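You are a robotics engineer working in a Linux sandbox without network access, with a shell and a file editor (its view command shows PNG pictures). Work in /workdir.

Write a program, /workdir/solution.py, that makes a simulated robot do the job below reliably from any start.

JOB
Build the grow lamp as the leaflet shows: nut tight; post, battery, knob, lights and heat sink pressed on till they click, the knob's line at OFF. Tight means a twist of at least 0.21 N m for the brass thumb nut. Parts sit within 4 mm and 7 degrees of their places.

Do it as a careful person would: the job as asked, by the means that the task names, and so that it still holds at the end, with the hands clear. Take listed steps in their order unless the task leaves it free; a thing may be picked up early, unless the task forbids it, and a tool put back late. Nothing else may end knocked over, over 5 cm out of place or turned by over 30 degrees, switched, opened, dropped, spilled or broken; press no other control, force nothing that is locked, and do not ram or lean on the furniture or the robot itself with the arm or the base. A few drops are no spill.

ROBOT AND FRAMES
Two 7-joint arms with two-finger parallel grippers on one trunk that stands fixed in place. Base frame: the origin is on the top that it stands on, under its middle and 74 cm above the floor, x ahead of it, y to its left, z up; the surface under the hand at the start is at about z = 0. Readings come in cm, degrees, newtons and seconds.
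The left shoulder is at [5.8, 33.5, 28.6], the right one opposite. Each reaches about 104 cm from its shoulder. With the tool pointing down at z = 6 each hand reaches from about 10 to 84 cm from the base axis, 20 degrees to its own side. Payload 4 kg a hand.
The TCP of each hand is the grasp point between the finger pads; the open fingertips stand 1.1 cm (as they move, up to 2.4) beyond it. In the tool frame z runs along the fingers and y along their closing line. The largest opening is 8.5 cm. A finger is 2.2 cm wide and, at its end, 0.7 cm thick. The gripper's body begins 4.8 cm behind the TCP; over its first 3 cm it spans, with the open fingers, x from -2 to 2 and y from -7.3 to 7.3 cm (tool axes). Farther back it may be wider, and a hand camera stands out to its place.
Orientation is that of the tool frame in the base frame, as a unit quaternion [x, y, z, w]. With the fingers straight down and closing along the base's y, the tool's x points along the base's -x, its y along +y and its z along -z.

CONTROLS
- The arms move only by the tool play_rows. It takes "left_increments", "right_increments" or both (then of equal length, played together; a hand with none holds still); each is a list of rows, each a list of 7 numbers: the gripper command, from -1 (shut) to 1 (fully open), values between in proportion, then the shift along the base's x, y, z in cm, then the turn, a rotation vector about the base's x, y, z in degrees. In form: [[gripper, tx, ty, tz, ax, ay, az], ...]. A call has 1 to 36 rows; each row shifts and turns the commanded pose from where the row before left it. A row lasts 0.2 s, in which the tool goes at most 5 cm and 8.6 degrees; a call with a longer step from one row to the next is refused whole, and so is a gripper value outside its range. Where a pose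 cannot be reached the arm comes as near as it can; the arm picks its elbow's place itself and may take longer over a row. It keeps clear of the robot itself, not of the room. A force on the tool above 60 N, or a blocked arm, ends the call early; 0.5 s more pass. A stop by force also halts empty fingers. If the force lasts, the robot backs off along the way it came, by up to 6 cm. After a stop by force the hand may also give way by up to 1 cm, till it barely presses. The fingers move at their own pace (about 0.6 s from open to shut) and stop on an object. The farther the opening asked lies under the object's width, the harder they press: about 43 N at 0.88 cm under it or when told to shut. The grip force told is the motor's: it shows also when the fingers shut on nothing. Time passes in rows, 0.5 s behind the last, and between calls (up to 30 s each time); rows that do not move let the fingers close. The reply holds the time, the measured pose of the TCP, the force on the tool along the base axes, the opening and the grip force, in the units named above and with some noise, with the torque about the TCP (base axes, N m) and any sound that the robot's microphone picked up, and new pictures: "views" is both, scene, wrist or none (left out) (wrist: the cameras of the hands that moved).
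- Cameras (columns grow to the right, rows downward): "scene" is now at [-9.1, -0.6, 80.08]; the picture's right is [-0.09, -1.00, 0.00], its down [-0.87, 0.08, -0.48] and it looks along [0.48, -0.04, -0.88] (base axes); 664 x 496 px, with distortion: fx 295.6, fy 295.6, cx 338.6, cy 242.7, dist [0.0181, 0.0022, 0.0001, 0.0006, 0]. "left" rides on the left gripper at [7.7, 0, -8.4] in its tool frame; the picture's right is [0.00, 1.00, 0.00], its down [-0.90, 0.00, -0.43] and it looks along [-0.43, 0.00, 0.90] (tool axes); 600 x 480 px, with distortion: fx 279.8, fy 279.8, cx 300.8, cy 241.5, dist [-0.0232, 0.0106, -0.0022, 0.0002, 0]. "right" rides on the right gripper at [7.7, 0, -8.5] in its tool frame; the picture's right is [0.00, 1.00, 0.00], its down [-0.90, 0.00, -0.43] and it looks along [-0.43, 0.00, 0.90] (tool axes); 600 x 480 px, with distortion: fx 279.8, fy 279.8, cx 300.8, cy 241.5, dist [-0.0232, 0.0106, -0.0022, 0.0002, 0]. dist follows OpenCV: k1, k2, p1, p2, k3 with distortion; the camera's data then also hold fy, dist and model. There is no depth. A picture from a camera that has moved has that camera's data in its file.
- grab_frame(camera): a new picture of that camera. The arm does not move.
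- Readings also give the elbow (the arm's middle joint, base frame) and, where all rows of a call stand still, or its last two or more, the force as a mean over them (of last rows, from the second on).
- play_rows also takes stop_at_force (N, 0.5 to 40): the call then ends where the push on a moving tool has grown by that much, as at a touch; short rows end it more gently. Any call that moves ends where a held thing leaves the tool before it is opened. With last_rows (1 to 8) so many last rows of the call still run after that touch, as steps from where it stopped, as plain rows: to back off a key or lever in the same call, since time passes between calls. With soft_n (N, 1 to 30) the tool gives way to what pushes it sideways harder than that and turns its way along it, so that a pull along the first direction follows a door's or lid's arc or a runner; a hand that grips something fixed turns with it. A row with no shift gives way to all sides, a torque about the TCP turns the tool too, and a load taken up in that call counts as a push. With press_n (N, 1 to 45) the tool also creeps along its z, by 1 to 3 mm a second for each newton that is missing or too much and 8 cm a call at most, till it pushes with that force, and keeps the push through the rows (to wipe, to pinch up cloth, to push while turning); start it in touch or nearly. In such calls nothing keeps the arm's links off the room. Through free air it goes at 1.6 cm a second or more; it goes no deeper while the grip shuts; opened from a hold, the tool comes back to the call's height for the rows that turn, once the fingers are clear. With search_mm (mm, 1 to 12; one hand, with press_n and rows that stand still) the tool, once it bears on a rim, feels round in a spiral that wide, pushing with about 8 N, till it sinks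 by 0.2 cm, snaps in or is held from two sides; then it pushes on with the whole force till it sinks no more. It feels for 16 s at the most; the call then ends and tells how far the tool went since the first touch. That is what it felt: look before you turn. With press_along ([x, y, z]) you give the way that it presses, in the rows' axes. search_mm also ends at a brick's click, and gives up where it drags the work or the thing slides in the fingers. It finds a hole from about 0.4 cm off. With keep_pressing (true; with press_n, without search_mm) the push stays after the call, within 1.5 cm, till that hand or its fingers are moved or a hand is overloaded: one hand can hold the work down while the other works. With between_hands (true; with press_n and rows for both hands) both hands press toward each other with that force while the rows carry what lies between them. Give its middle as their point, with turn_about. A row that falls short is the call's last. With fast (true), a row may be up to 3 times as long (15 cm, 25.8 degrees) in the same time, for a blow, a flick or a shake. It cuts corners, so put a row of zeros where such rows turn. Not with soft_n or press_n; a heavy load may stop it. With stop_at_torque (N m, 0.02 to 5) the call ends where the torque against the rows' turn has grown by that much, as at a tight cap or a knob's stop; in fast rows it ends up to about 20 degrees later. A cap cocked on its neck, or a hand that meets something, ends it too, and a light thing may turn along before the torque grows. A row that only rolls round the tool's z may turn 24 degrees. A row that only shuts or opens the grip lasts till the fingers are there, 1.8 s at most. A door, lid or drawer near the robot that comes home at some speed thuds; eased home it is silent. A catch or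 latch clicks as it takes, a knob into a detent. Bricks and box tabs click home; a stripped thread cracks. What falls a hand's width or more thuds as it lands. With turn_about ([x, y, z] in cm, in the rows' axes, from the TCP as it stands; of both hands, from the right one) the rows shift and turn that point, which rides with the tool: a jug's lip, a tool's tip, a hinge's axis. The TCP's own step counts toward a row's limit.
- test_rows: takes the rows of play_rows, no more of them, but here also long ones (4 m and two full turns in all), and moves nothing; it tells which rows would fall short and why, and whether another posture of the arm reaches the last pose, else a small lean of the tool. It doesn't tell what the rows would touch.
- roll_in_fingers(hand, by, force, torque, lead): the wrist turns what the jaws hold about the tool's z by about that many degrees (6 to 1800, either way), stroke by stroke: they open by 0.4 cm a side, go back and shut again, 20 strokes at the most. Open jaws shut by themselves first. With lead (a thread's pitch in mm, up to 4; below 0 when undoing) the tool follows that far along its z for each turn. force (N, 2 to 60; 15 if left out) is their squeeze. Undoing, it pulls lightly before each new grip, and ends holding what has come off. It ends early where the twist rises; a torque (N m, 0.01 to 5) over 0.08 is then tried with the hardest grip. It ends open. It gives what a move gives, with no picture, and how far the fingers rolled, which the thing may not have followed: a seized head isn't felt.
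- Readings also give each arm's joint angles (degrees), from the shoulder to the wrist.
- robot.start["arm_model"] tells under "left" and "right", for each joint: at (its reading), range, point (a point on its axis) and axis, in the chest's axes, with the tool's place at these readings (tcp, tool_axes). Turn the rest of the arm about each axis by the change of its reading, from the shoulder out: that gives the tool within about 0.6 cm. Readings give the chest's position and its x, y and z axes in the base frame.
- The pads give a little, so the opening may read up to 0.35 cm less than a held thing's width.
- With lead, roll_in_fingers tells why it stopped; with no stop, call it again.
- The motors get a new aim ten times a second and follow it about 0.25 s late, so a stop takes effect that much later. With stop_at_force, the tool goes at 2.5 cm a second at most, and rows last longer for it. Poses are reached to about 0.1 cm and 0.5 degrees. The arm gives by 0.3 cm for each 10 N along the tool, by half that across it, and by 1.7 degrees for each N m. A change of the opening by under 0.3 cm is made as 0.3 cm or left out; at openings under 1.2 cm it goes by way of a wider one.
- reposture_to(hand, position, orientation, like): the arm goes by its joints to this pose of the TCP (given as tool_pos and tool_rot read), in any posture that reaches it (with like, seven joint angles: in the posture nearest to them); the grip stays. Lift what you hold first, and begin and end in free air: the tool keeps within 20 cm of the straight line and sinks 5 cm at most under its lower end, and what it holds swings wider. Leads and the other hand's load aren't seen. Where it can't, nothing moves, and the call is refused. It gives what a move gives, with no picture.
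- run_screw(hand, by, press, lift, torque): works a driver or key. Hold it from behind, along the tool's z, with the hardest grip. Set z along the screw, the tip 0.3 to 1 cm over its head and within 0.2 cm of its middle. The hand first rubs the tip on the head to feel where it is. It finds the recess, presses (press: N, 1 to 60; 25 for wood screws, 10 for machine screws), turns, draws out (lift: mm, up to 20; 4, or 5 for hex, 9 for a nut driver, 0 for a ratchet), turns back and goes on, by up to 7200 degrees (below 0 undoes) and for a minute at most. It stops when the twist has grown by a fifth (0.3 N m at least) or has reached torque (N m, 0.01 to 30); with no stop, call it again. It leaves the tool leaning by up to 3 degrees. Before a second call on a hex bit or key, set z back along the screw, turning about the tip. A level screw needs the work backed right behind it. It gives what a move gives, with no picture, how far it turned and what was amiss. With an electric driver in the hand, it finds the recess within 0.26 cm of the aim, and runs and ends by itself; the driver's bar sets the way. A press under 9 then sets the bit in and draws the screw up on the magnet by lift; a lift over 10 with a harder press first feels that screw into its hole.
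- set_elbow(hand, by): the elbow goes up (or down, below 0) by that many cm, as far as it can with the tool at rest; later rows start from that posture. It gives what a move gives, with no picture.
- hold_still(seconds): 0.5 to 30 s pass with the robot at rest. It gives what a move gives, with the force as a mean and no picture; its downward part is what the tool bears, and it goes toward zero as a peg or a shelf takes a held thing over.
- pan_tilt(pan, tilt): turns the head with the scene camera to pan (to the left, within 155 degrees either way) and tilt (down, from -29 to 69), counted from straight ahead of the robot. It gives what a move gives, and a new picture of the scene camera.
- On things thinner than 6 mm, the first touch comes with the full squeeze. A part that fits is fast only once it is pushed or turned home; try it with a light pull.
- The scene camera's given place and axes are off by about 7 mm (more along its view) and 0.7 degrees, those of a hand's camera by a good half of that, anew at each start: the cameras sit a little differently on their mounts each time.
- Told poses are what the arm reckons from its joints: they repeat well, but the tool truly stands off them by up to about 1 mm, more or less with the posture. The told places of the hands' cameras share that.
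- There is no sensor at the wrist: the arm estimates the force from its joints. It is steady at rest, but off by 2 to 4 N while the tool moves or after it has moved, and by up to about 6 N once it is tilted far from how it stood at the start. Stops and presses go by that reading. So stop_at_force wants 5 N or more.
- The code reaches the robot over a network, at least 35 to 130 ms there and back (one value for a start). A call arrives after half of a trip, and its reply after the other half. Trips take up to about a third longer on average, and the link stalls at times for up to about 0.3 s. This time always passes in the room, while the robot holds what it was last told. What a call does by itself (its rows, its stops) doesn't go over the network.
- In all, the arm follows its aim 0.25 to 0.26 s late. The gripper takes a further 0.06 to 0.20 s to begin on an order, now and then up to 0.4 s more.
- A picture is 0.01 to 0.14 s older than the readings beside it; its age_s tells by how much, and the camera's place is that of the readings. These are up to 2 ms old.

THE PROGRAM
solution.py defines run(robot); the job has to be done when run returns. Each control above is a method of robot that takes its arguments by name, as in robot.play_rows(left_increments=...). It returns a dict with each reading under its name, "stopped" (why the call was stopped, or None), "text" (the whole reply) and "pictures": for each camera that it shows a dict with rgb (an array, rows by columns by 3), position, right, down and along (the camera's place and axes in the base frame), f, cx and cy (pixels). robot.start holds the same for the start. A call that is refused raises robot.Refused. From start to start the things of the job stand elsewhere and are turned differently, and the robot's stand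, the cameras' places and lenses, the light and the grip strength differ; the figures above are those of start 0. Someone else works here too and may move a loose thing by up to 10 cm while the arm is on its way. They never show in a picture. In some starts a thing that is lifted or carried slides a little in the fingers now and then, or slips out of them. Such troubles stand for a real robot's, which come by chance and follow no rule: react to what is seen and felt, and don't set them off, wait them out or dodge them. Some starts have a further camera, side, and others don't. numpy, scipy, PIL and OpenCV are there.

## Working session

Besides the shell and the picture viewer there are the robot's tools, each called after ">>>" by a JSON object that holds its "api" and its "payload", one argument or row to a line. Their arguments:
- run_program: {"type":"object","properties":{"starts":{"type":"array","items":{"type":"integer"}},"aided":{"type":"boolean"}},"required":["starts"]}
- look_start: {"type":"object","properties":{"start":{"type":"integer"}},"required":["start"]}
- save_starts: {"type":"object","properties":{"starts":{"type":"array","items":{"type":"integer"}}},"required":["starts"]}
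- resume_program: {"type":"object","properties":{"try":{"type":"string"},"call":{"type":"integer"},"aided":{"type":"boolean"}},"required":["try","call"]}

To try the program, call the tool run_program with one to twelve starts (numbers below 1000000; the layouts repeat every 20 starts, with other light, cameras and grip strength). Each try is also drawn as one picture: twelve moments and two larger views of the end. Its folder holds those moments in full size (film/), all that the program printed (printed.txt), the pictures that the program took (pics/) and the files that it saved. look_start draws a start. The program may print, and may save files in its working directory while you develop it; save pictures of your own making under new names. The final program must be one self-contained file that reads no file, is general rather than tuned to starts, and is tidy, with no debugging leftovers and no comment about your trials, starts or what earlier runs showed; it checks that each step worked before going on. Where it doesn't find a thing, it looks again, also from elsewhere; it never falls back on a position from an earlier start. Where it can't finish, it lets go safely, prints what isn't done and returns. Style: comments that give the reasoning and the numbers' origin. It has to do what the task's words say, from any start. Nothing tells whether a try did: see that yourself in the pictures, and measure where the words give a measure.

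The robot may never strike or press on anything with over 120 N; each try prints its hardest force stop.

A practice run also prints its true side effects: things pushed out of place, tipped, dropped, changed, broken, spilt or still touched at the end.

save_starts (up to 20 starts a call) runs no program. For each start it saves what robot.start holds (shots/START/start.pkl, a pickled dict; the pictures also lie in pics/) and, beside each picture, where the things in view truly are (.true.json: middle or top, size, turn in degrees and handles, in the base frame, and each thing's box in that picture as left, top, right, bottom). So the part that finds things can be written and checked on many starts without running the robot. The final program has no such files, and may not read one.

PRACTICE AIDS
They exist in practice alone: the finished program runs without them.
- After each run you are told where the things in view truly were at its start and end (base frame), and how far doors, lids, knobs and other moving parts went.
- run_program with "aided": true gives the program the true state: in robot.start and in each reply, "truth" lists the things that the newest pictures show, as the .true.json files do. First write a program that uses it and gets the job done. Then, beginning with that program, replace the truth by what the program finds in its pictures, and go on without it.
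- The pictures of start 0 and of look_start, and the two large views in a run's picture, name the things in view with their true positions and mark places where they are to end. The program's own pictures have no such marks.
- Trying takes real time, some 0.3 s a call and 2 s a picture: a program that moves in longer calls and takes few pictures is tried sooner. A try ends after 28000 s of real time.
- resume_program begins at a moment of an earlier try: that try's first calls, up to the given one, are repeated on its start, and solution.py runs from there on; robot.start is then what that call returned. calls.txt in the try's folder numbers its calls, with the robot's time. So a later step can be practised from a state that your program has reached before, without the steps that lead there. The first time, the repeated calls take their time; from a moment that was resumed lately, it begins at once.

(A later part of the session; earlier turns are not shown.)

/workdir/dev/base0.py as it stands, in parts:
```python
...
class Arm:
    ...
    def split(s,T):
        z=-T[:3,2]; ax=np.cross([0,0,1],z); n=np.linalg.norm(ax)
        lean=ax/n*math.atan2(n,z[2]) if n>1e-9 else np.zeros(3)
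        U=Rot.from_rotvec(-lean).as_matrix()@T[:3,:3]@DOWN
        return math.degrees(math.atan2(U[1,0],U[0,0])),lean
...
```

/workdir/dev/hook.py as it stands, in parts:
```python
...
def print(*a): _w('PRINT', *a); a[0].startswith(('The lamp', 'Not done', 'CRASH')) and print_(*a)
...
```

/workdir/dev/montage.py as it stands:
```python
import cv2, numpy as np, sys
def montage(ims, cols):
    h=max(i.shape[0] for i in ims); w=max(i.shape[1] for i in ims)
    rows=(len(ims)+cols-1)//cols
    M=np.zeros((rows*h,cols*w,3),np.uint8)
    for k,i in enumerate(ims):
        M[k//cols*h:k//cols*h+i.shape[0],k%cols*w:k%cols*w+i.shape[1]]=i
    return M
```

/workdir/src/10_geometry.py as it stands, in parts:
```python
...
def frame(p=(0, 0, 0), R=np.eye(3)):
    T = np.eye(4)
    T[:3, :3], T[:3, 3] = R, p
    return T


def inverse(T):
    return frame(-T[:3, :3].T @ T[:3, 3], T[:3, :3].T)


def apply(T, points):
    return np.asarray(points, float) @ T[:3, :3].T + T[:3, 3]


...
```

```bash
cd /workdir && cat src/80_job.py
```

```text
# ---------------------------------------------------------------- the job

SURE = 0.42         # true fits score 0.5 to 0.9, chance fits mostly under 0.35
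# How far a held part may be off: the pads fix its y and its turn about x.
HELD_FAST, HELD_LOOSE = [0.08, 0.06, 0.02, 0.15, 0.3, 1], [0.3, 0.06, 0.3, 0.3, 3, 2]
MIDDLE = np.array([32.0, -4.0, 0.0])        # of the table's part between the arms
TRAY_OF = {name: 'grey tray' if name in ('head', 'heat sink') or 'light' in name else 'yellow tray' for name in KINDS}


class Builder:
    """Works with one arm at a time while the other waits at the table's side."""

    def __init__(self, robot):
        self.robot, self.scene = robot, Scene()
        self.arms = [Arm(robot, 'right'), Arm(robot, 'left')]
        self.parked = set()
        self.grips, self.failed = [], []        # tried in this try at a step, and in earlier ones

    # ---- moving

    def obstacles(self, *but):
        return self.scene.others(*but) + [TABLE, TRUNK]

    def park(self, arm):
        if arm not in self.parked:
            self.route(arm, arm.rest)
            self.parked.add(arm)

    def travel(self, arm, T):
        for other in self.arms:
            if other is not arm:
                self.park(other)
        self.parked.discard(arm)
        self.route(arm, T)

    def route(self, arm, T):
        for attempt in range(3):
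            if attempt or abs(arm.joints[2]) > 50 and arm.order[2, 3] > OVERHEAD - 1:
                # The elbow has wandered, and a joint may be at its end: mend that high up.
                arm.move([shifted(arm.order, max(OVERHEAD + 3 - arm.order[2, 3], 0) * Z)])
                self.feel(arm)
                arm.repose()
            walls = [TRUNK] + [hand_at(other.order, OPEN) for other in self.arms if other is not arm]
            if arm.move(plan_route(arm, T, self.scene.others() + [TABLE], walls), 3.0 if arm.held else 4.5):
                return self.feel(arm)
            arm.move(arm.trail[:-4:-1])
            self.feel(arm)
        raise Setback('the arm did not get there')

    def feel(self, arm):
        """Checks that what the hand holds is still between its fingers."""
        if arm.held and arm.width < arm.held_width - 0.5:
            raise Setback('it slipped out of the fingers')

    # ---- seeing

    def look(self, arm):
        view = arm.look()
        self.note_blockers([view], arm.held)
        return view

    def note_blockers(self, views, held=None):
        for view in views:
            view.blockers = self.scene.others() + ([held] if held else [])

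    def look_at(self, arm, target, twists):
        views = []
        for twist in twists:
            cost, T = plan_view(arm, target, twist)
            if cost < np.inf:
                self.travel(arm, T)
                views.append(self.look(arm))
        return views

    def sweep(self, arm, turned=0):
        """Views of the middle of the table from all round, then of the arm's own side."""
        views = self.look_at(arm, MIDDLE, np.array([-125, -45, 45, 125]) + turned)
        for x, y, twist in ((31, 24, 50), (28, 33, 0), (31, 45, -40)):
            views += self.look_at(arm, np.array([x, -y * arm.sign, 0.0]), [twist + turned])
        return views

    def find(self, name, views, centre, reach, rests=None):
        """Searches the views for a thing, and notes it if it is there."""
        self.note_blockers(views)
        found = search(KINDS[name], views, self.scene.ground(name, centre, reach), rests)
        if found and found[0].score > SURE:
            self.scene.put(name, found[0])
            return True
        return False

    def survey(self):
        """Calibrates both cameras on the foot, and finds everything on the table."""
        for turned in (0, 20, -20):
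            views = [view for arm in self.arms for view in self.sweep(arm, turned)]
            found = search(KINDS['foot'], views[:4] + views[-7:-3], self.scene.ground('foot', MIDDLE, 26))
            if found and all(calibrate(arm, found[0], [v for v in views if v.arm is arm]) > 0.5 for arm in self.arms):
                self.scene.put('foot', appraise(found[0], views, [0.5, 0.5, 0.02, 0.02, 0.02, 2]))
                break
        else:
            raise Setback('the foot is nowhere to be seen')
        self.find('yellow tray', views, (32, 27), 20)
        self.find('grey tray', views, (32, -33), 20)
        if not self.find('leaflet', views, (52, -4), 20):
            # Unseen, it is taken to stand as near as the trays leave room for.
            self.scene.put('leaflet', Body(KINDS['leaflet'].shape, frame((46, -4, 0), turn(-90 * Z))))
        # Large parts first, so that no piece of one is taken for a small part.
        for step in sorted(STEPS, key=lambda step: -KINDS[step.part].shape.radius):
            tray = self.scene.things.get(TRAY_OF[step.part])
            if tray and step.part in STANDS and self.find(
                    step.part, views, apply(tray.pose, (*STANDS[step.part], 0)), 1.5, [UPRIGHT]):
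                continue
            if not (tray and self.find(step.part, views, middle_of(tray), 24)):
                self.find(step.part, views, MIDDLE, 65)
        for arm in self.arms[::-1]:
            self.calibrate_near(arm, [view for view in views if view.arm is arm])

    def calibrate_near(self, arm, views):
        """From one height a shift of the camera looks much like a turn of it: two views
        of the foot from as near as the work will be tell them apart."""
        foot, near = self.scene.things['foot'], []
        for twists in ((-90, -60, -120, -30), (90, 120, 60, 30))[::1 if arm.twist(arm.order) < 0 else -1]:
            poses = (plan_view(arm, foot.pose[:3, 3], twist, height)[1] for height in (9, 13) for twist in twists)
            T = next((T for T in poses if pose_cost(arm, T, (OPEN,), self.obstacles()) < 2), None)
            if T is not None:
                self.travel(arm, T)
                near.append(self.look(arm))
        if near and self.follow('foot', near):
            calibrate(arm, foot, views + near)

    def locate(self, name):
        """Finds a thing that isn't where it was: near by first, then all over the table."""
        last = self.scene.things.get(name)
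        if last:
            centre = middle_of(last) * [1, 1, 0]
            arm = min(self.arms, key=lambda arm: plan_view(arm, centre, 0)[0] + 0.5 * (arm in self.parked))
            twists = (-90, 0, 90) if arm.twist(arm.order) < 0 else (90, 0, -90)
            if self.find(name, self.look_at(arm, centre, twists), centre, 22):
                return
        for turned in (10, -20):
            if self.find(name, [view for arm in self.arms for view in self.sweep(arm, turned)], MIDDLE, 65):
                return
        raise Setback(f'the {name} is nowhere to be seen')

    def follow(self, name, views):
        """Fits a thing anew from where it was.  Gives whether it is there still."""
        last = self.scene.things[name]
        if name == 'foot':
            body = appraise(on_table(last), views, [0.3, 0.3, 0.1, 0.1, 0.1, 1.5])
        else:
            body = refit(squared(last, Z), views, ([0.3, 0.3, 0.08, 0.15, 0.15, 3], [0.3, 0.3, 0.3, 3, 3, 3]))
        if body.score > SURE:
            self.scene.put(name, body)
        return body.score > SURE

    def follow_held(self, arm, views):
        """Measures how the part lies in the fingers.  One camera tells its depth and tilt
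        less well than the table did on which it stood, so these stand unless it has slid."""
        self.feel(arm)
        best = refit(arm.held, views, (HELD_FAST, HELD_LOOSE))
        if best.score < max(SURE, 0.7 * arm.held.score):
            pivot = frame(Z * (fingertip(arm.width) - 0.5))
            for x, z, tilt in itertools.product((0, -0.5, 0.5), (0, 0.5, 1.0), (0, -15, 15)):
                T = shifted(pivot @ frame(R=turn(tilt * Y)) @ inverse(pivot) @ arm.held.pose, (x, 0, z))
                other = appraise(Body(arm.held.shape, T, True), views, HELD_LOOSE)
                if other.score > 1.15 * best.score + 0.04:
                    best = other
        if best.score < 0.3:
            raise Setback('it cannot be made out in the fingers')
        arm.held = best
        self.note_blockers(views, best)

    # ---- handling

    def choose(self, step):
        """A plan to seat the part, or to stand it somewhere from where that is easy;
        and whether it is the first of these."""
        part, seat = self.scene.things[step.part], self.scene.seat(step)
        obstacles = self.obstacles(step.part)
        leans = (0,) if step.part == 'nut' else LEANS        # the wrist must spin the nut about its axis
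        plan = None
        if part.pose[2, 2] > 0.7 or step.part != 'knob':        # a lying knob doesn't show its line
            plan = plan_move(self.arms, part, step.holds, shifted(seat, step.proud * Z), step.period, obstacles,
                             self.failed, leans)
        if plan and plan.cost < 6:
            return plan, True
        for spot in self.free_spots(step.part)[:3]:
            for rest in (UPRIGHT,) if part.pose[2, 2] > -0.5 else (ON_SIDE,):
                R = turn(rest)
                goal = frame(spot - R @ part.shape.middle - ((part.shape.corners - part.shape.middle) @ R[2]).min() * Z, R)
                detour = plan_move(self.arms, part, step.holds, goal, 0, obstacles, self.failed)
                if detour and not (plan and plan.cost < detour.cost + 1):
                    return detour, False
        if plan:
            return plan, True
        raise Setback('no grip reaches it')

    def free_spots(self, name):
        """Places with room all round that both arms reach with the tool upright, nearest first."""
        part = self.scene.things[name]
        radius = np.ptp(part.shape.corners[:, :2], axis=0).max() / 2 + 3
        room = Shape().prism(O, radius, 0.15, 30, edges='')
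        spots = [p for p in self.scene.ground(name, MIDDLE, 42)(3.0)
                 if min(arm.strain(frame(p + 3 * Z, aim(180))) for arm in self.arms) < 0.5 and 16 < p[0] < 46
                 and crowding(Body(room, frame(p)), self.obstacles(name)) < np.inf and p[2] < DECK]
        return sorted(spots, key=lambda p: np.linalg.norm(p - middle_of(part)))

    def pick(self, name, plan):
        """Takes the part.  Gives False if it wasn't where it had been planned for."""
        arm, things = plan.arm, self.scene.things
        planned = things[name].pose
        self.grips.append((arm, planned @ plan.grasp))
        arm.opening = min(plan.opening, OPEN)
        self.travel(arm, backed(planned @ plan.grasp, STANDOFF))
        views = [self.look(arm)]
        if not self.follow(name, views):
            self.locate(name)
            return False
        if np.linalg.norm(middle_of(things[name]) - apply(planned, things[name].shape.middle)) > 0.6:
            return False
        T = (things[name].pose if KINDS[name].period else self.slid(planned, things[name])) @ plan.grasp
        if not arm.move([backed(T, STANDOFF), T], 1.0, stop_at_force=10):
            arm.move([backed(arm.order, 0.2)])
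        views.append(self.look(arm))
        there = self.follow(name, views[1:]) and self.follow(name, views)
        held = inverse(views[1].tool) @ things[name].pose
        aim_error = apply(held, plan.hold.middle) - apply(inverse(plan.grasp), plan.hold.middle)
        if not there or np.abs(aim_error).max() > 0.45:
            arm.move([backed(arm.order, STANDOFF)], 2.0)
            raise Setback('it is not between the fingers')
        if np.abs(aim_error[:2]).max() > 0.08:
            aim_error[2] = 0
            arm.move([shifted(arm.order, arm.order[:3, :3] @ aim_error)])
            held = shifted(held, -aim_error)
        arm.fingers(0)
        if not -0.4 < arm.width - plan.hold.width < 0.25:
            self.let_go(arm, plan.opening)
            raise Setback('the fingers missed it')
        held = shifted(held, -apply(held, plan.hold.middle)[1] * Y)
        arm.held, arm.held_width = squared(Body(things.pop(name).shape, held, True), Y), arm.width
        arm.move([shifted(arm.order, 1.0 * Z)], 1.0)
        self.follow_held(arm, [self.look(arm)])
        return True

    @staticmethod
    def slid(planned, body):
        """The planned pose of a round part, moved to where the part is now seen."""
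        return frame(body.pose[:3, 3], turn_onto(planned[:3, 2], body.pose[:3, 2]) @ planned[:3, :3])

    def let_go(self, arm, opening):
        arm.fingers(opening)
        arm.held = None
        # The first row takes back what a press has left of its push.
        arm.move([arm.pose, backed(arm.pose, 1.0), backed(arm.pose, STANDOFF)], 2.5)

    def tool_for(self, arm, step, spin):
        """The tool's pose that brings the held part into its seat."""
        goal = self.scene.seat(step)
        if not step.period:         # a round part: the hand keeps its heading
            held = spin @ arm.held.pose
            goal = frame(goal[:3, 3], turn_onto(held[:3, 2], goal[:3, 2]) @ held[:3, :3])
        else:
            turns = [goal @ frame(R=turn(a * Z)) for a in range(0, 360, step.period)]
            goal = min(turns, key=lambda T: np.linalg.norm(offset(spin @ arm.held.pose, T)[3:]))
        return goal @ inverse(arm.held.pose)

    def line_up(self, arm, step, T):
        """Brings the held part over its seat, by pictures that show both.  The first is
        taken from the side, as the part may hide the seat from above."""
        hover = (step.entry + 0.9) * Z
        T = self.tool_for(arm, step, T)
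        asides = [shifted(T, hover + Z + side * T[:3, 1]) for side in (3.5, -3.5, 0)]
        self.travel(arm, min(asides, key=lambda P: arm.strain(P) + way_clear(hand_at(P, arm.width), self.obstacles(), Z, 1)
                             + 3 * (P is asides[2])))
        views = []
        for n in range(4):
            views.append(self.look(arm))
            self.follow_held(arm, views[-2:])
            if not self.follow(step.on, views):
                raise Setback(f'the {step.on} is not where it was')
            T = self.tool_for(arm, step, T)
            if n and not apart(views[-1].tool @ arm.held.pose, shifted(T, hover) @ arm.held.pose, 0.15, 1.5):
                break
            arm.move([shifted(T, hover + 0.5 * Z), shifted(T, hover)] if n == 0 else [shifted(T, hover)], 1.5)
        return T

    def sink(self, arm, force):
        """Presses down till the tool sinks no more."""
        for _ in range(4):
            z = arm.pose[2, 3]
            arm.press(force)
            if z - arm.pose[2, 3] < 0.25 or arm.reply['stopped']:
                break
        self.feel(arm)

    def insert(self, arm, step, T):
        """Lowers the part into its seat with a light push."""
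        for attempt in range(3):
            T = self.line_up(arm, step, T)
            arm.move([shifted(T, (step.entry + 0.15) * Z)], 1.0)
            self.sink(arm, 8)
            limit = step.proud + min(0.35, max(0.22, (step.entry - step.proud) / 2))
            if arm.pose[2, 3] - T[2, 3] > limit:
                arm.press(12, search_mm=3)
                self.sink(arm, 10)
            if arm.pose[2, 3] - T[2, 3] < limit:
                return
            arm.move([arm.pose, shifted(arm.pose, (step.entry + 1) * Z)], 1.5)
        raise Setback('it does not go in')

    def press_home(self, arm, forces, since):
        for force in forces:
            if arm.clicks == since:
                arm.press(force)
        return arm.clicks > since

    def poke(self, name, first):
        """Presses a part home with the shut fingertips, which can't slide on it as a grip does."""
        body = self.scene.things[name]
        top = apply(body.pose, (0, 0, body.shape.corners[:, 2].max()))
        arm, T = plan_poke(sorted(self.arms, key=lambda arm: arm is not first), top + 0.2 * Z, self.obstacles(name))
        if arm is None:
            raise Setback('no finger reaches it')
        arm.opening, since = 0, arm.clicks
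        self.travel(arm, shifted(T, 2.5 * Z))
        arm.move([shifted(T, 0.2 * Z)], 1.0, stop_at_force=10)
        self.sink(arm, 10)
        if not self.press_home(arm, (22, 32, 40, 45), since):
            # The force is read up to 4 N high, and a tight fit takes 45: add some 8 N.
            arm.shove(0.25)
        arm.move([arm.pose, shifted(arm.pose, STANDOFF * Z)], 3.0)
        return arm.clicks > since

    def tighten(self, arm):
        """Spins the nut down its 1.25 mm thread.  Asks for 0.35 N m, well over the
        0.21 that count as tight, and well under the 0.6 at which the pads slip."""
        for torque in (0.35,) * 5 + (0.27,) * 2:
            reply = arm.take(self.robot.roll_in_fingers(hand=arm.side, by=1080, force=15, torque=torque, lead=1.25))
            if 'twist' in (reply['stopped'] or ''):
                break
        arm.order, arm.opening = arm.pose, arm.width
        return 'twist' in (reply['stopped'] or '')

    def mount(self, step):
        """One try at a step.  Gives True when the part is on the lamp."""
        name = step.part
        if name not in self.scene.things:
            self.locate(name)
        plan, direct = self.choose(step)
        if not self.pick(name, plan):
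            return False
        arm = plan.arm
        if not direct:
            self.set_down(arm, name, plan.goal)
            return False
        since = arm.clicks
        self.insert(arm, step, plan.goal @ plan.grasp)
        done = not step.clicks
        if step.clicks:
            # Above some 30 N a part slides in the fingers; on the post they bear on its collar.
            forces = (18, 28, 38, 45) if plan.hold.width < 1.5 else (18, 28)
            done = self.press_home(arm, forces if slant(arm.pose) < 25 else (), since)
        self.scene.put(name, Body(arm.held.shape, self.tool_for(arm, step, arm.pose) @ arm.held.pose))
        if name == 'nut':
            arm.held = None
            done = self.tighten(arm)
        self.let_go(arm, plan.hold.width + 1.3)
        if not done and step.clicks:
            done = self.poke(name, arm)
            arm = next(arm for arm in self.arms if arm not in self.parked)
        self.inspect(arm, step)
        if not done:
            raise Setback('it is not fast')
        self.scene.built.append(name)
        return True

    def inspect(self, arm, step):
        """Checks in a picture that the part sits in its seat."""
        view = self.look(arm)
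        self.follow(step.on, [view])
        if not self.follow(step.part, [view]):
            raise Setback('it is not to be seen in its seat')

    def set_down(self, arm, name, goal):
        """Stands the held part at the goal."""
        T = goal @ inverse(arm.held.pose)
        self.travel(arm, shifted(T, 2 * Z))
        self.follow_held(arm, [self.look(arm)])
        T = goal @ inverse(arm.held.pose)
        arm.move([shifted(T, 1.5 * Z), shifted(T, 0.4 * Z)], 1.0, stop_at_force=8)
        arm.move([shifted(T, -0.3 * Z)], 0.2, stop_at_force=6)
        self.scene.put(name, Body(arm.held.shape, goal))
        self.let_go(arm, arm.width + 1.6)

    def recover(self, name):
        """After a setback: nothing in the hands, and a guess at where the part is."""
        for arm in self.arms:
            if arm.held:
                self.scene.put(name, Body(arm.held.shape, arm.pose @ arm.held.pose))
                spots = self.free_spots(name) if arm.width > arm.held_width - 0.5 else []
                if spots:
                    held = self.scene.things.pop(name).pose
                    self.set_down(arm, name, frame(spots[0], turn(heading(held[:3, 0]) * Z)))
                else:
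                    arm.held = None
                    arm.opening = OPEN
                    arm.move([arm.pose, shifted(arm.pose, 3 * Z)])
                    self.locate(name)

    def build(self):
        self.survey()
        for step in STEPS:
            self.failed = []
            for _ in range(10):
                self.grips = []
                try:
                    if self.mount(step):
                        break
                except Setback as setback:
                    print(f'{step.part}: {setback}')
                    self.failed += self.grips
                    self.recover(step.part)
            else:
                raise Setback(f'the {step.part} would not go on')


def run(robot):
    builder = Builder(robot)
    try:
        builder.build()
    except (Setback, robot.Refused) as trouble:
        print(f'Stopped: {trouble}.')
    for arm in builder.arms:
        arm.opening = OPEN
        builder.park(arm)
    missing = [step.part for step in STEPS if step.part not in builder.scene.built]
    print('Not done: ' + ', '.join(missing) if missing else 'The lamp is built.')
```

```bash
cd /workdir && cat dev/hook.py dev/lib.py dev/ed.py dev/sum.sh dev/seg.sh mk.sh; ls dev runs
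```

```text
# ==== development hook (not part of the final program)
import pickle as _pk, time as _tm, traceback as _tb
np.set_printoptions(precision=2, suppress=True, linewidth=220)
_REPLAY = False; _F = [None]; _LOG = []; _NAME = {id(k.shape): n for n, k in KINDS.items()}; _ST = {'t': 0, 'truth': {}, 'n': 0, 'stamp': {}}
_TN = {'foot':'lamp foot','saucer':'clay saucer','head':'white lamp head','spacer':'black spacer','battery':'green battery','knob':'timer knob','post':'square lamp post','nut':'brass thumb nut','red light':'red plug-in light','blue light':'blue plug-in light','white light':'white plug-in light','heat sink':'black heat sink','leaflet':'grow lamp leaflet','yellow tray':'yellow lamp tray','grey tray':'grey lamp tray'}
def _w(*a):
    if _F[0]: print_(f"[{_ST['n']} {_ST['t']:.0f}]", *a, file=_F[0], flush=True)
def _tr(n):
    t = _ST['truth'].get(_TN[n])
    return f"T{t['centre']} y{t['yaw']:.0f} t{t['tilt']}" + ('' if _ST['stamp'][_TN[n]] == _ST['n'] else '(old)') if t else ''
def _bd(b, T=None):
    T = b.pose if T is None else T
    return f"{apply(T, b.shape.middle)} y{heading(T[:3,0]):.1f} t{angle_between(T[:3,2], Z):.1f} s{b.score:.2f}"
import fcntl as _fc, weakref as _wr, resource as _rs, ctypes as _ct
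_LK = []; _VS = _wr.WeakSet()
def _lock(views):
    _VS.update(views)
    while not _LK and len(views) > 5 and not _REPLAY:
        for i in (0, 1):
            f = open(f'/tmp/devlock{i}', 'w')
            try: _fc.flock(f, _fc.LOCK_EX | _fc.LOCK_NB); _LK.append(f); return
            except OSError: f.close()
        import select; select.select([], [], [], 1.0)
def _unlock():
    if _LK:
        for v in _VS:
            for a in ('soft', 'slopes', 'level', 'open_pixels'): v.__dict__.pop(a, None)
        _ct.CDLL('libc.so.6').malloc_trim(0); _LK.pop().close()
_search = search
def search(kind, views, *a): _lock(views); return _search(kind, views, *a)
class _Proxy:
    def __init__(s, r): s.r = r; s.start = r.start; s.Refused = r.Refused; _LOG.append(('start', {}, s.pack(r.start)))
    def pack(s, rep):
        rep = dict(rep); rep['pictures'] = {k: {**p, 'rgb': None} for k, p in (rep.get('pictures') or {}).items()}
        return rep
    def __getattr__(s, m):
        def f(**k):
            if _ST['n'] > 430: raise RuntimeError('too long')
            _unlock(); rep = getattr(s.r, m)(**k); _ST['n'] += 1; _ST['t'] = rep.get('time_s', 0)
            if not _REPLAY: _LOG.append((m, k, s.pack(rep)))
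            for t in rep.get('truth') or []: _ST['truth'][t['name']] = t; _ST['stamp'][t['name']] = _ST['n']
            x = [l for l in rep['text'].split('\n') if not l.startswith(('stops so far', 'left_', 'right_', 'chest', 'head pan', 'time_s', 'left joints', 'right joints'))]
            side = k.get('hand') or ('left' if 'left_increments' in k else 'right')
            o = {a: b for a, b in k.items() if a in ('press_n', 'search_mm', 'torque')}
            if x or o or m != 'play_rows': _w('   ', m[:4], side[0], o, ' | '.join(x)[:260], rep[side + '_tool_pos'], 'F', rep[side + '_contact_force'], 'w', rep[side + '_width'])
            return rep
        return f
def _wrap(owner, name, after):
    get = (lambda: globals()[name]) if owner is None else (lambda: getattr(owner, name)); f = get()
    def g(*a, **k):
        try: r = f(*a, **k)
        except Setback as e:
            if not hasattr(e, 'told'): e.told = 1; _w('!! SETBACK in', name, e)
            raise
        after(r, *a, **k); return r
    globals().__setitem__(name, g) if owner is None else setattr(owner, name, g)
_wrap(None, 'search', lambda r, kind, views, *a: _w('search', _NAME[id(kind.shape)], len(views), ' | '.join(_bd(b) for b in r[:2]), _tr(_NAME[id(kind.shape)])))
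_wrap(None, 'calibrate', lambda r, arm, *a: _w('calib', arm.side, f'{r:.2f}', offset(np.eye(4), arm.correction)))
_last = [None]; _REC = []
def _rec(kind, name, body, view, **k):
    t = _ST['truth'].get(_TN[name]); fresh = t and _ST['stamp'][_TN[name]] == _ST['n']
    _REC.append(dict(kind=kind, name=name, n=_ST['n'], side=view.arm.side, pose=view.place(body), middle=apply(view.place(body), body.shape.middle), score=body.score, tool=view.tool, corr=view.arm.correction.copy(), mount=view.arm.told_mount.copy(), truth=t if fresh else None, **k))
_wrap(None, 'appraise', lambda r, *a: _last.__setitem__(0, r))
_wrap(None, 'refit', lambda r, *a: _last.__setitem__(0, r))
_wrap(Builder, 'follow', lambda r, s, name, views: _rec('follow', name, _last[0], views[-1], ok=r, views=len(views)) or _w('  follow', name, len(views), 'ok' if r else 'FAIL', _bd(_last[0]), _tr(name)))
_wrap(Builder, 'follow_held', lambda r, s, arm, v: _rec('held', _NAME[id(arm.held.shape)], arm.held, v[-1]) or _w('  held', _bd(arm.held, v[-1].place(arm.held)), 'tool', apply(arm.held.pose, arm.held.shape.middle), _tr(_NAME[id(arm.held.shape)])))
_wrap(Builder, 'choose', lambda r, s, st: _w('== PLAN', st.part, r[0].arm.side, 'direct' if r[1] else 'DETOUR', f'cost {r[0].cost:.1f} slant {slant(s.scene.things[st.part].pose@r[0].grasp):.0f} open {r[0].opening:.1f}'))
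_wrap(Builder, 'line_up', lambda r, s, arm, st, T: _w('  lined', r[:3, 3]))
_wrap(Builder, 'mount', lambda r, s, st: _w('DONE' if r else 'again', st.part, _tr(st.part), f'cpu {_tm.process_time():.0f} mb {_rs.getrusage(0).ru_maxrss >> 10}'))
_wrap(Arm, 'move', lambda r, arm, path, *a, **k: r or _w('  MOVE ENDED', path[-1][:3, 3], arm.pose[:3, 3], arm.joints))
for _n in ('pick', 'insert', 'poke', 'route', 'locate', 'inspect', 'set_down', 'survey'): _wrap(Builder, _n, lambda *a, **k: None)
_run = run
print_ = print
def print(*a): _w('PRINT', *a); a[0].startswith(('The lamp', 'Not done', 'CRASH')) and print_(*a)
def run(robot):
    _F[0] = open('log.txt', 'w')
    try: _run(_Proxy(robot))
    except Exception: _w(_tb.format_exc()); print('CRASH', _tb.format_exc()[-120:])
    finally:
        if not _REPLAY: _pk.dump(_LOG, open('log.pkl', 'wb')); _pk.dump(_REC, open('rec.pkl', 'wb'))
import sys, glob, pickle, os
sys.path.insert(0,'/workdir/dev')
from montage import montage
for _f in sorted(glob.glob('/workdir/src/*.py')): exec(compile(open(_f).read(),_f,'exec'))
np.set_printoptions(precision=2,suppress=True,linewidth=160)
class FakeArm0:
    def __init__(s,side,x=np.zeros(6)):
        s.side=side
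        a=np.radians(25.45)
        s.told_mount=frame([7.638,-0.027,-8.542],turn([-.03,0,.06])@np.c_[[0,1,0],[-np.cos(a),0,-np.sin(a)],[-np.sin(a),0,np.cos(a)]])
        s.mount=s.told_mount@frame(x[:3],turn(x[3:]))
def overlay(view,bodies,scale=3,box=None,gam=1.,pad=15):
    pts=[]
    for b in bodies:
        i=view.shown(b)
        if not len(i): continue
        T=inverse(view.camera)@view.place(b); Q=apply(T,b.shape.edges[0][i]); pts.append(view.pixels(Q))
    pts=np.vstack(pts) if pts else np.array([[0,0],[599,479.]])
    if box is None: box=np.r_[np.maximum(pts.min(0)-pad,0),np.minimum(pts.max(0)+pad,[600,480])].astype(int)
    im=(255*(view.lens["rgb"][box[1]:box[3],box[0]:box[2],::-1]/255)**gam).astype(np.uint8)
    if scale>20: scale=scale/max(im.shape[:2])
    im=cv2.resize(im,None,fx=scale,fy=scale,interpolation=cv2.INTER_CUBIC)
    for p in (pts-box[:2]+.5)*scale-.5: cv2.circle(im,tuple((p*8).round().astype(int)),8,(255,0,255),-1,cv2.LINE_AA,3)
    return im[::-1,::-1].copy()
def dimfit(build,p0,poses,viewsets,sig,reaches=(3,2,2,1.5,1.2,1.2,1,1),free=None,in_hand=False,psig=.1):
    """fit dimensions (dict) and poses (one per view set)"""
    p=dict(p0); names=free or list(p); poses=list(poses); start=list(poses)
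    for reach in reaches:
        sh=build(**p); dP=[]
        for n in names:
            s2=build(**{**p,n:p[n]+1e-6}); dP.append((s2.edges[0]-sh.edges[0])/1e-6 if len(s2.edges[0])==len(sh.edges[0]) else (sh.edges[0]-build(**{**p,n:p[n]-1e-6}).edges[0])/1e-6)
        m=len(names); N=m+6*len(poses); pr=np.r_[np.full(m,1/psig**2),np.tile(1/np.maximum(sig,1e-4)**2,len(poses))]
        H=np.diag(pr); b=-pr*np.r_[[p[n]-p0[n] for n in names],np.concatenate([np.r_[a[:3,3]-s[:3,3],turn_of(a[:3,:3]@s[:3,:3].T)] for a,s in zip(poses,start)])]
        for k,views in enumerate(viewsets):
            body=Body(sh,poses[k],in_hand)
            for v in views:
                i=v.shown(body)
                if not len(i): continue
                g,Q,r=v.pull(body,i,reach); R=(inverse(v.camera)@v.place(body))[:3,:3]
                J=np.zeros((len(r),N)); J[:,m+6*k:m+6*k+6]=pose_rows(v,body,g,Q)
                for j,d in enumerate(dP): J[:,j]=(g*(d[i]@R.T)).sum(1)
                H+=J.T@J; b+=J.T@r
        x=np.linalg.solve(H,b)
        for j,n in enumerate(names): p[n]+=x[j]
        poses=[nudged(T,x[m+6*k:m+6*k+6]) for k,T in enumerate(poses)]
    sd=np.sqrt(np.diag(np.linalg.inv(H)))
    print(' '.join(f'{n}={p[n]:.3f}({sd[j]*1000:.0f})' for j,n in enumerate(names)))
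    sh=build(**p); bodies=[Body(sh,T,in_hand) for T in poses]
    for b,vs in zip(bodies,viewsets): print('  pose',b.pose[:3,3],turn_of(b.pose[:3,:3]),'score %.2f'%agreement(b,vs,[v.shown(b) for v in vs]))
    return p,bodies

class FakeArm(FakeArm0):
    def __init__(s,side,x=np.zeros(6)):
        FakeArm0.__init__(s,side); s.correction=frame(x[:3],turn(x[3:])); s.__dict__.pop('mount',None)
FakeArm0.__init__=(lambda f:lambda s,side:(setattr(s,'side',side),setattr(s,'told_mount',frame([7.638,-0.027,-8.542],turn([-.03,0,.06])@np.c_[[0,1,0],[-np.cos(np.radians(25.45)),0,-np.sin(np.radians(25.45))],[-np.sin(np.radians(25.45)),0,np.cos(np.radians(25.45))]])))and None)(None)
FakeArm.mount=property(lambda s:s.told_mount@s.correction)
def survey_log(k):
    L=pickle.load(open(sorted(glob.glob(f'/workdir/runs/01[12]_start{k}/log.pkl'))[-1],'rb'))
    arms={s:FakeArm(s) for s in ('right','left')}
    views=[View(arms['right' if i<7 else 'left'],r) for i,r in enumerate(L[1:])]
    for s,a in arms.items():
        Ms=[inverse(frame(r[s+'_tool_pos'],Rotation.from_quat(r[s+'_tool_rot']).as_matrix()))@told_camera(r['pictures'][s]) for r in L if s in r['pictures']]
        a.told_mount=nudged(Ms[0],np.mean([offset(Ms[0],M) for M in Ms],0))
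    truth={}
    for r in L: truth.update({t['name']:t for t in r['truth']})
    return L,arms,views,truth
NAMES={'foot':'lamp foot','saucer':'clay saucer','head':'white lamp head','spacer':'black spacer','battery':'green battery','knob':'timer knob','post':'square lamp post','nut':'brass thumb nut','red light':'red plug-in light','blue light':'blue plug-in light','white light':'white plug-in light','heat sink':'black heat sink','leaflet':'grow lamp leaflet','yellow tray':'yellow lamp tray','grey tray':'grey lamp tray'}
def true_pose(name,truth):
    t=truth[NAMES[name]]; R=turn(t['yaw']*Z); p=np.r_[t['centre'][:2],t['foot_top_z'][0]]
    if name=='head': p=p-7.425*R[:,0]
    if name=='leaflet': p=p-9.65*R[:,1]
    return frame(p,R)
import json
def pic_view(run,i,width,corr):
    """the i-th picture after the start's of a run, without log.pkl"""
    fs=[f for f in sorted(glob.glob(f'/workdir/runs/{run}/pics/*.png')) if '/000_' not in f]; f=fs[i]; side='left' if 'left' in f else 'right'
    p=json.load(open(f[:-3]+'json')); p['rgb']=cv2.imread(f)[...,::-1].copy()
    return View(FakeArm(side,np.array(corr,float)),{'pictures':{side:p},side+'_width':width})
def sub(f,a,b,n=1):
    f='/workdir/'+f; s=open(f).read(); assert s.count(a)>=1,(f,a); open(f,'w').write(s.replace(a,b,n))
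def between(f,a,b,new):
    f='/workdir/'+f; s=open(f).read(); i=s.index(a); j=s.index(b,i+1) if b else len(s); open(f,'w').write(s[:i]+new+s[j:])
#!/bin/sh
# troubles of each run of a batch
for d in /workdir/runs/$1*; do echo "# $(basename $d) $(grep -c DONE $d/log.txt) $(tail -1 $d/log.txt | cut -c1-70)"; grep -E "SETBACK|again|FAIL|DETOUR|MOVE ENDED|search_mm|Error" $d/log.txt | sed -E 's/ +/ /g' | cut -c1-${3:-150} | head -${2:-8}; done
#!/bin/sh
# dev/seg.sh run from to : log lines between call numbers, compact
awk -v a=$2 -v b=$3 '{n=substr($1,2)+0} n>=a&&n<=b' /workdir/runs/$1/log.txt | grep -v -E "${4:-PRINT}" | sed -E "s/ +/ /g; s/^\[([0-9]+) [0-9]+\]/\1/; s/play //; s/\{'press_n': ([0-9]+)\}/p\1/; s/\{'press_n': ([0-9]+), 'search_mm': [0-9.]+\} the \w+ tool went since the first touch:/SEARCH/; s/stopped in row [0-9]+ \(\w+ hand\)://; s/; the commanded pose is now the measured one//; s/, / /g; s/follow //; s/\[ /[/g; s/ \]/]/g" | cut -c1-${5:-190}
#!/bin/sh
cd /workdir; if [ "$1" = final ]; then cat src/*.py > solution.py; else cat src/*.py dev/hook.py $1 > solution.py; fi; python3 -m py_compile solution.py
dev:
ba.py
base0.py
ed.py
err.py
exp.py
hook.py
ins.py
lib.py
m1.py
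m2.py
m3.py
meas.py
montage.py
s3.py
seg.sh
sum.sh
survey.py
t1.py
t2.py
t3.py
t4.py
t5.py
t6.py
x.py

runs:
002_start0
003_start0
004_start0
005_start0
006_start0
007_start0
008_start0
009_start0
010_start0
011_start0
011_start1
011_start2
011_start3
011_start4
011_start5
011_start6
011_start7
011_start8
011_start9
012_start1
012_start10
012_start11
012_start12
012_start13
012_start14
012_start15
012_start16
012_start17
012_start18
012_start19
012_start8
013_start0
014_start1
014_start2
014_start3
014_start4
014_start5
014_start6
015_start1
015_start10
015_start11
015_start15
015_start3
015_start4
015_start6
015_start7
015_start8
015_start9
```

```bash
cd /workdir && dev/seg.sh 015_start10 0 110 "PRINT|search|calib" 210 | head -70; echo; dev/seg.sh 015_start15 0 200 "calib" 200 | cut -c1-200 | grep -v "^.* \(foot\|held\) " | head -40
```

```text
3 repo r {} [45.92 -29.06 33.6] F [0.5 0.6 -0.6] w 8.52
37 foot 2 ok [33.73 -12.54 2.34] y-26.6 t0.2 s0.72 T[33.8 -12.4 2.3] y-27 t0
42 foot 2 ok [33.73 -12.42 2.25] y-26.7 t0.4 s0.65 T[33.8 -12.4 2.3] y-27 t0
42 == PLAN saucer right direct cost 0.5 slant 0 open 9.6
44 saucer 1 ok [41.94 21.49 1.44] y12.2 t0.0 s0.84 T[42.0 21.5 1.4] y-90 t0
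46 saucer 1 ok [41.92 21.51 1.46] y12.7 t0.1 s0.84 T[42.0 21.5 1.4] y-90 t0
46 saucer 2 ok [41.93 21.5 1.46] y13.3 t0.1 s0.84 T[42.0 21.5 1.4] y-90 t0
49 held [41.97 21.49 2.37] y13.3 t0.0 s0.79 tool [0.04 0.01 1.05] T[42.0 21.5 2.3] y-90 t0
51 held [35.36 -14.59 4.3] y-40.1 t0.3 s0.89 tool [0.03 0.01 1.05] T[35.4 -14.5 4.2] y-143 t0
51 foot 1 ok [33.72 -12.47 2.29] y-26.8 t0.4 s0.73 T[33.8 -12.4 2.3] y-27 t0
53 held [36.02 -11.23 3.4] y-40.1 t0.5 s0.89 tool [0.03 0.01 1.05] T[36.1 -11.2 3.3] y-143 t1
53 foot 2 ok [33.7 -12.47 2.3] y-26.7 t0.6 s0.67 T[33.8 -12.4 2.3] y-27 t0
53 lined [36. -11.16 3.28]
55 r p8 [36.01 -11.21 3.32] F [-1.7 1.3 6.6] w 7.76
56 r p8 [36.01 -11.21 3.32] F [-1.8 1.3 7.1] w 7.76
59 foot 1 ok [33.68 -12.43 2.34] y-26.7 t0.5 s0.69 T[33.8 -12.4 2.3] y-27 t0
59 saucer 1 ok [35.98 -11.24 2.33] y-39.9 t0.0 s0.98 T[36.1 -11.2 2.2] y-143 t0
59 DONE saucer T[36.1 -11.2 2.2] y-143 t0 cpu 50 mb 386
59 == PLAN battery right direct cost 0.8 slant 0 open 4.6
61 battery 1 FAIL [27.07 9.45 1.6] y89.2 t0.0 s0.04 T[33.7 10.4 1.8] y-92 t0
67 again battery T[33.7 10.4 1.8] y-92 t0 cpu 52 mb 386
67 == PLAN battery right direct cost 2.6 slant 10 open 6.8
69 battery 1 ok [33.73 10.44 1.74] y87.3 t0.1 s0.48 T[33.7 10.4 1.8] y-92 t0
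70 r {}  the force on the tool changed by as much as was asked; the commanded pose now lies on the row's line as far along as the tool got [33.29 10.61 5.7] F [-0.6 1.2 -0.8] w 6.84
70 MOVE ENDED [33.52 10.45 3.53] [33.29 10.61 5.7] [56.1 42.8 -11.4 96.6 27.1 40. 92.5]
72 battery 1 ok [33.66 10.4 1.76] y87.6 t3.2 s0.56 T[33.7 10.4 1.8] y-92 t0
72 battery 2 ok [33.76 10.42 1.76] y87.8 t0.3 s0.46 T[33.7 10.4 1.8] y-92 t0
73 !! SETBACK in pick it is not between the fingers
73 == PLAN battery left direct cost 3.7 slant 10 open 6.8
76 battery 1 ok [33.65 10.31 1.76] y87.9 t3.7 s0.59 T[33.7 10.4 1.8] y-92 t0
77 l {}  the force on the tool changed by as much as was asked; the commanded pose now lies on the row's line as far along as the tool got [33.17 10.28 8.0] F [0.4 -0.5 2.3] w 6.84
77 MOVE ENDED [33.55 10.32 3.56] [33.17 10.28 8.] [11.7 33.5 -45.5 127.6 58.3 35.9 80.5]
79 battery 1 ok [33.68 10.33 1.75] y87.8 t0.1 s0.57 T[33.7 10.4 1.8] y-92 t0
79 battery 2 ok [33.77 10.32 1.75] y87.6 t0.2 s0.49 T[33.7 10.4 1.8] y-92 t0
80 !! SETBACK in pick it is not between the fingers
80 == PLAN battery right direct cost 4.5 slant 10 open 6.8
84 battery 1 ok [33.66 10.43 1.72] y87.6 t3.6 s0.60 T[33.7 10.4 1.8] y-92 t0
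85 r {}  the force on the tool changed by as much as was asked; the commanded pose now lies on the row's line as far along as the tool got [33.14 10.74 8.05] F [-0.8 0.4 0.0] w 6.84
85 MOVE ENDED [33.55 10.44 3.52] [33.14 10.74 8.05] [52.4 41.1 -15.6 94.7 25.1 44.1 95.9]
87 battery 1 ok [33.7 10.42 1.73] y87.2 t0.1 s0.57 T[33.7 10.4 1.8] y-92 t0
87 battery 2 ok [33.72 10.42 1.72] y87.0 t0.2 s0.53 T[33.7 10.4 1.8] y-92 t0
88 !! SETBACK in pick it is not between the fingers
88 == PLAN battery left direct cost 5.2 slant 10 open 6.8
91 battery 1 ok [33.66 10.33 1.75] y87.8 t3.8 s0.60 T[33.7 10.4 1.8] y-92 t0
92 l {}  the force on the tool changed by as much as was asked; the commanded pose now lies on the row's line as far along as the tool got [33.09 10.33 8.04] F [-0.6 -0.4 3.1] w 6.84
92 MOVE ENDED [33.56 10.34 3.55] [33.09 10.33 8.04] [11.4 33.2 -45.4 127.7 57.8 35.3 81.6]
94 battery 1 ok [33.72 10.32 1.73] y86.9 t0.1 s0.54 T[33.7 10.4 1.8] y-92 t0
94 battery 2 ok [33.73 10.32 1.73] y86.7 t0.2 s0.50 T[33.7 10.4 1.8] y-92 t0
95 !! SETBACK in pick it is not between the fingers
95 == PLAN battery right direct cost 6.0 slant 10 open 6.8
99 battery 1 ok [33.75 10.41 1.74] y87.4 t0.1 s0.51 T[33.7 10.4 1.8] y-92 t0
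100 r {}  the force on the tool changed by as much as was asked; the commanded pose now lies on the row's line as far along as the tool got [33.05 10.83 7.73] F [-0.2 0.4 -0.7] w 6.84
100 MOVE ENDED [33.54 10.42 3.53] [33.05 10.83 7.73] [54.2 41. -15.3 96.3 29.9 42.6 90.1]
102 battery 1 ok [33.76 10.39 1.73] y87.8 t0.1 s0.49 T[33.7 10.4 1.8] y-92 t0
102 battery 2 ok [33.77 10.4 1.71] y87.8 t0.2 s0.51 T[33.7 10.4 1.8] y-92 t0
103 !! SETBACK in pick it is not between the fingers
103 == PLAN battery left direct cost 6.7 slant 10 open 6.8
106 battery 1 ok [33.7 10.32 1.72] y87.3 t0.1 s0.56 T[33.7 10.4 1.8] y-92 t0
107 l {}  the force on the tool changed by as much as was asked; the commanded pose now lies on the row's line as far along as the tool got [32.92 10.24 7.84] F [1.5 -0.8 1.2] w 6.84
107 MOVE ENDED [33.48 10.33 3.51] [32.92 10.24 7.84] [14.7 32.3 -42.9 129.3 61.5 33.9 76.4]
109 battery 1 ok [33.72 10.33 1.73] y86.6 t0.1 s0.52 T[33.7 10.4 1.8] y-92 t0
109 battery 2 ok [33.69 10.33 1.73] y87.5 t0.1 s0.53 T[33.7 10.4 1.8] y-92 t0
110 !! SETBACK in pick it is not between the fingers
110 == PLAN battery right direct cost 7.3 slant 10 open 6.8

3 repo r {} [46.69 -27.75 32.07] F [0.3 1.4 -0.4] w 8.52
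33 search yellow tray 14 [33.62 18.5 1.4] y-87.6 t0.5 s0.77 | [33.61 18.51 1.37] y92.5 t0.8 s0.54 T[33.6 18.5 1.7] y-88 t0(old)
33 search grey tray 14 [34.78 -41.11 0.68] y-88.7 t0.3 s0.88 | [33.8 -41.13 0.69] y91.3 t0.2 s0.47 T[34.7 -41.1 0.7] y-89 t0
33 search leaflet 14 [57.95 -12.14 13.39] y-89.6 t0.4 s0.93 | [41.55 -4.69 13.25] y88.4 t0.7 s0.30 T[60.5 -12.0 13.3] y-90 t0(old)
33 search head 14 [42.25 -40.87 1.33] y-88.7 t0.2 s0.73 | [42.24 -40.84 0.91] y-88.8 t178.2 s0.47 T[42.2 -40.9 1.4] y-89 t0
33 search post 14 [35.9 13.08 8.48] y2.5 t0.2 s0.77 T[35.9 13.0 8.7] y-88 t0
33 search heat sink 14 [33.99 -41.11 1.54] y91.4 t0.2 s0.75 | [33.93 -41.07 0.99] y91.2 t179.8 s0.57 T[33.9 -41.1 1.6] y-89 t0
33 search saucer 14 [40.48 23.3 1.19] y-4.4 t0.3 s0.90 | [40.82 23.28 1.43] y-0.3 t179.8 s0.38 T[40.4 23.2 1.4] y-88 t0
33 search battery 14 [25.99 11.2 1.45] y92.7 t0.3 s0.81 | [25.98 11.2 1.45] y92.7 t90.2 s0.73 T[25.9 11.1 1.8] y-88 t0
33 search red light 14 [28.64 -30.94 1.31] y1.8 t0.0 s0.81 | [28.63 -31.26 1.91] y-179.6 t89.9 s0.32 T[28.6 -30.9 1.5] y45 t0
33 search blue light 14 [28.77 -41.87 1.38] y2.3 t0.0 s0.81 | [28.51 -42.4 1.89] y159.0 t90.0 s0.37 T[28.7 -41.8 1.5] y12 t1
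33 search white light 14 [28.41 -51.94 1.21] y-1.2 t0.0 s0.40 | [28.23 -51.64 1.37] y-0.4 t180.0 s0.21 T[28.2 -51.7 1.7] y-160 t90
33 search white light 14 [31.64 23.74 0.98] y-0.0 t0.0 s0.56 | [28.41 -51.95 1.21] y-0.6 t0.0 s0.40 T[28.2 -51.7 1.7] y-160 t90
33 search knob 14 [50.09 2.71 1.4] y103.0 t90.1 s0.16 | [31.73 24.92 1.75] y-179.5 t90.1 s0.14 T[31.6 23.9 1.3] y-88 t0
33 search knob 14 [28.41 -52. 1.15] y-2.7 t180.0 s0.37 | [28.36 -51.92 1.53] y14.7 t90.1 s0.30 T[31.6 23.9 1.3] y-88 t0
33 search nut 14 [25.67 18.16 0.87] y1.2 t0.0 s0.73 | [25.67 18.18 1.24] y1.1 t180.0 s0.48 T[25.6 18.1 1.1] y-88 t0
33 search spacer 14 [25.46 24.15 0.64] y-0.9 t0.0 s0.78 T[25.4 24.1 0.8] y-88 t0
42 == PLAN saucer right direct cost 0.7 slant 0 open 9.6
44 saucer 1 ok [40.5 23.2 1.39] y-4.4 t0.1 s0.87 T[40.4 23.2 1.4] y-88 t0
46 saucer 1 ok [40.49 23.21 1.42] y-4.0 t0.1 s0.87 T[40.4 23.2 1.4] y-88 t0
46 saucer 2 ok [40.5 23.21 1.42] y-3.7 t0.0 s0.86 T[40.4 23.2 1.4] y-88 t0
53 lined [32.02 -15.58 3.26]
55 r p8 [31.94 -15.42 3.31] F [-0.1 2.2 6.3] w 7.72
56 r p8 [31.94 -15.42 3.31] F [0.1 2.3 5.3] w 7.72
59 saucer 1 ok [31.98 -15.44 2.23] y29.1 t0.0 s0.96 T[31.9 -15.4 2.2] y-55 t0
59 DONE saucer T[31.9 -15.4 2.2] y-55 t0 cpu 59 mb 388
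59 == PLAN battery right direct cost 0.4 slant 0 open 4.6
61 battery 1 ok [25.94 11.06 1.61] y92.4 t0.1 s0.91 T[25.9 11.1 1.8] y-88 t0
63 battery 1 ok [25.95 11.08 1.66] y92.3 t0.2 s0.88 T[25.9 11.1 1.8] y-88 t0
63 battery 2 ok [25.95 11.08 1.66] y92.3 t0.2 s0.90 T[25.9 11.1 1.8] y-88 t0
71 lined [34.15 -4.76 4.6]
73 r p8 [34.19 -4.76 4.67] F [0.8 0.8 7.1] w 2.81
74 r p8 [34.2 -4.76 4.67] F [1.1 0.7 7.0] w 2.81
75 r p18 heard: snap [34.19 -4.74 4.56] F [-1.0 -1.0 16.7] w 2.81
78 battery 1 ok [34.28 -4.74 2.52] y43.4 t0.0 s0.95 T[34.2 -4.7 2.6] y-136 t0
78 DONE battery T[34.2 -4.7 2.6] y-136 t0 cpu 60 mb 388
82 repo r {} [32.38 -5.53 27.02] F [1.3 1.5 -0.5] w 4.08
90 repo r {} [30.48 -3.8 26.98] F [1.0 0.7 -1.1] w 4.08
98 repo r {} [34.13 -50.08 26.99] F [2.5 0.8 -0.3] w 4.08
109 repo l {} [31.54 -3.56 27.05] F [-0.2 -1.4 0.7] w 8.52
```

```bash
cd /workdir && grep -E "search (post|yellow)" runs/015_start10/log.txt | cut -c1-220; cat > dev/x.py <<'E'
exec(open('/workdir/dev/lib.py').read())
L=pickle.load(open('/workdir/runs/015_start10/log.pkl','rb'))
tr={}
for i,(m,k,r) in enumerate(L):
    for t in r.get('truth') or []: tr[t['name']]=t
    if r.get('stopped') and 'force' in r['stopped'] and i<140:
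        s='left' if 'left_increments' in k else 'right'
        T=frame(r[s+'_tool_pos'],Rotation.from_quat(r[s+'_tool_rot']).as_matrix())
        p=tr['square lamp post']; c=np.array(p['centre'])
        print(i,s,T[:3,3],c,p['tilt'],'top in tool',apply(inverse(T),np.r_[c[:2],17.0]),'collar',apply(inverse(T),np.r_[c[:2],12.9]),r[s+'_moment'], len(k[s+'_increments']), r['text'].split('\n')[0][:60], [l[:40] for l in r['text'].split('\n') if 'stopped in' in l])
E
python3 dev/x.py
```

```text
[33 87] search yellow tray 14 [34.9  16.89  1.74] y-89.6 t0.8 s0.70 | [34.86 16.89  1.64] y90.3 t1.0 s0.51 T[35.0, 17.0, 1.7] y-90 t0(old)
[33 87] search post 14 [36.94 11.44  8.86] y-0.3 t0.9 s0.70 T[37.0, 11.5, 8.7] y-90 t0
70 right [33.29 10.61  5.7 ] [37.2 11.5  8.7] 2 top in tool [ -5.81   1.13 -10.43] collar [-5.08  1.1  -6.39] [-0.05, -0.28, -0.14] 5 time_s: 220.3 ['stopped in row 4 (right hand): the force']
77 left [33.17 10.28  8.  ] [37.  11.5  8.7] 0 top in tool [-5.15  1.36 -8.29] collar [-4.51  1.36 -4.24] [0.23, -0.02, 0.09] 6 time_s: 242.0 ['stopped in row 2 (left hand): the force ']
85 right [33.14 10.74  8.05] [37.  11.5  8.7] 0 top in tool [-5.02  1.02 -8.33] collar [-4.46  0.96 -4.27] [0.02, -0.15, -0.03] 6 time_s: 265.4 ['stopped in row 2 (right hand): the force']
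92 left [33.09 10.33  8.04] [37.  11.5  8.7] 0 top in tool [-5.18  1.32 -8.27] collar [-4.55  1.34 -4.22] [0.18, -0.27, 0.03] 6 time_s: 288.2 ['stopped in row 2 (left hand): the force ']
100 right [33.05 10.83  7.73] [37.  11.5  8.7] 0 top in tool [-5.6   0.98 -8.35] collar [-4.82  0.91 -4.32] [0.05, -0.04, -0.1] 6 time_s: 312.5 ['stopped in row 3 (right hand): the force']
107 left [32.92 10.24  7.84] [37.  11.5  8.7] 0 top in tool [-5.67  1.41 -8.25] collar [-4.9   1.42 -4.22] [0.24, 0.22, 0.13] 6 time_s: 361.1 ['stopped in row 2 (left hand): the force ']
115 right [33.2  10.56  5.73] [37.2 11.5  8.7] 2 top in tool [ -5.83   1.1  -10.43] collar [-5.12  1.11 -6.39] [0.1, -0.19, -0.01] 6 time_s: 411.7 ['stopped in row 5 (right hand): the force']
122 left [33.18 10.36  8.12] [37.  11.5  8.7] 0 top in tool [-4.99  1.3  -8.25] collar [-4.41  1.3  -4.2 ] [0.08, 0.12, 0.07] 6 time_s: 460.9 ['stopped in row 2 (left hand): the force ']
130 right [33.08 10.66  7.74] [37.  11.5  8.7] 0 top in tool [-5.58  1.09 -8.34] collar [-4.79  1.05 -4.31] [0.15, -0.23, -0.1] 5 time_s: 511.0 ['stopped in row 3 (right hand): the force']
```

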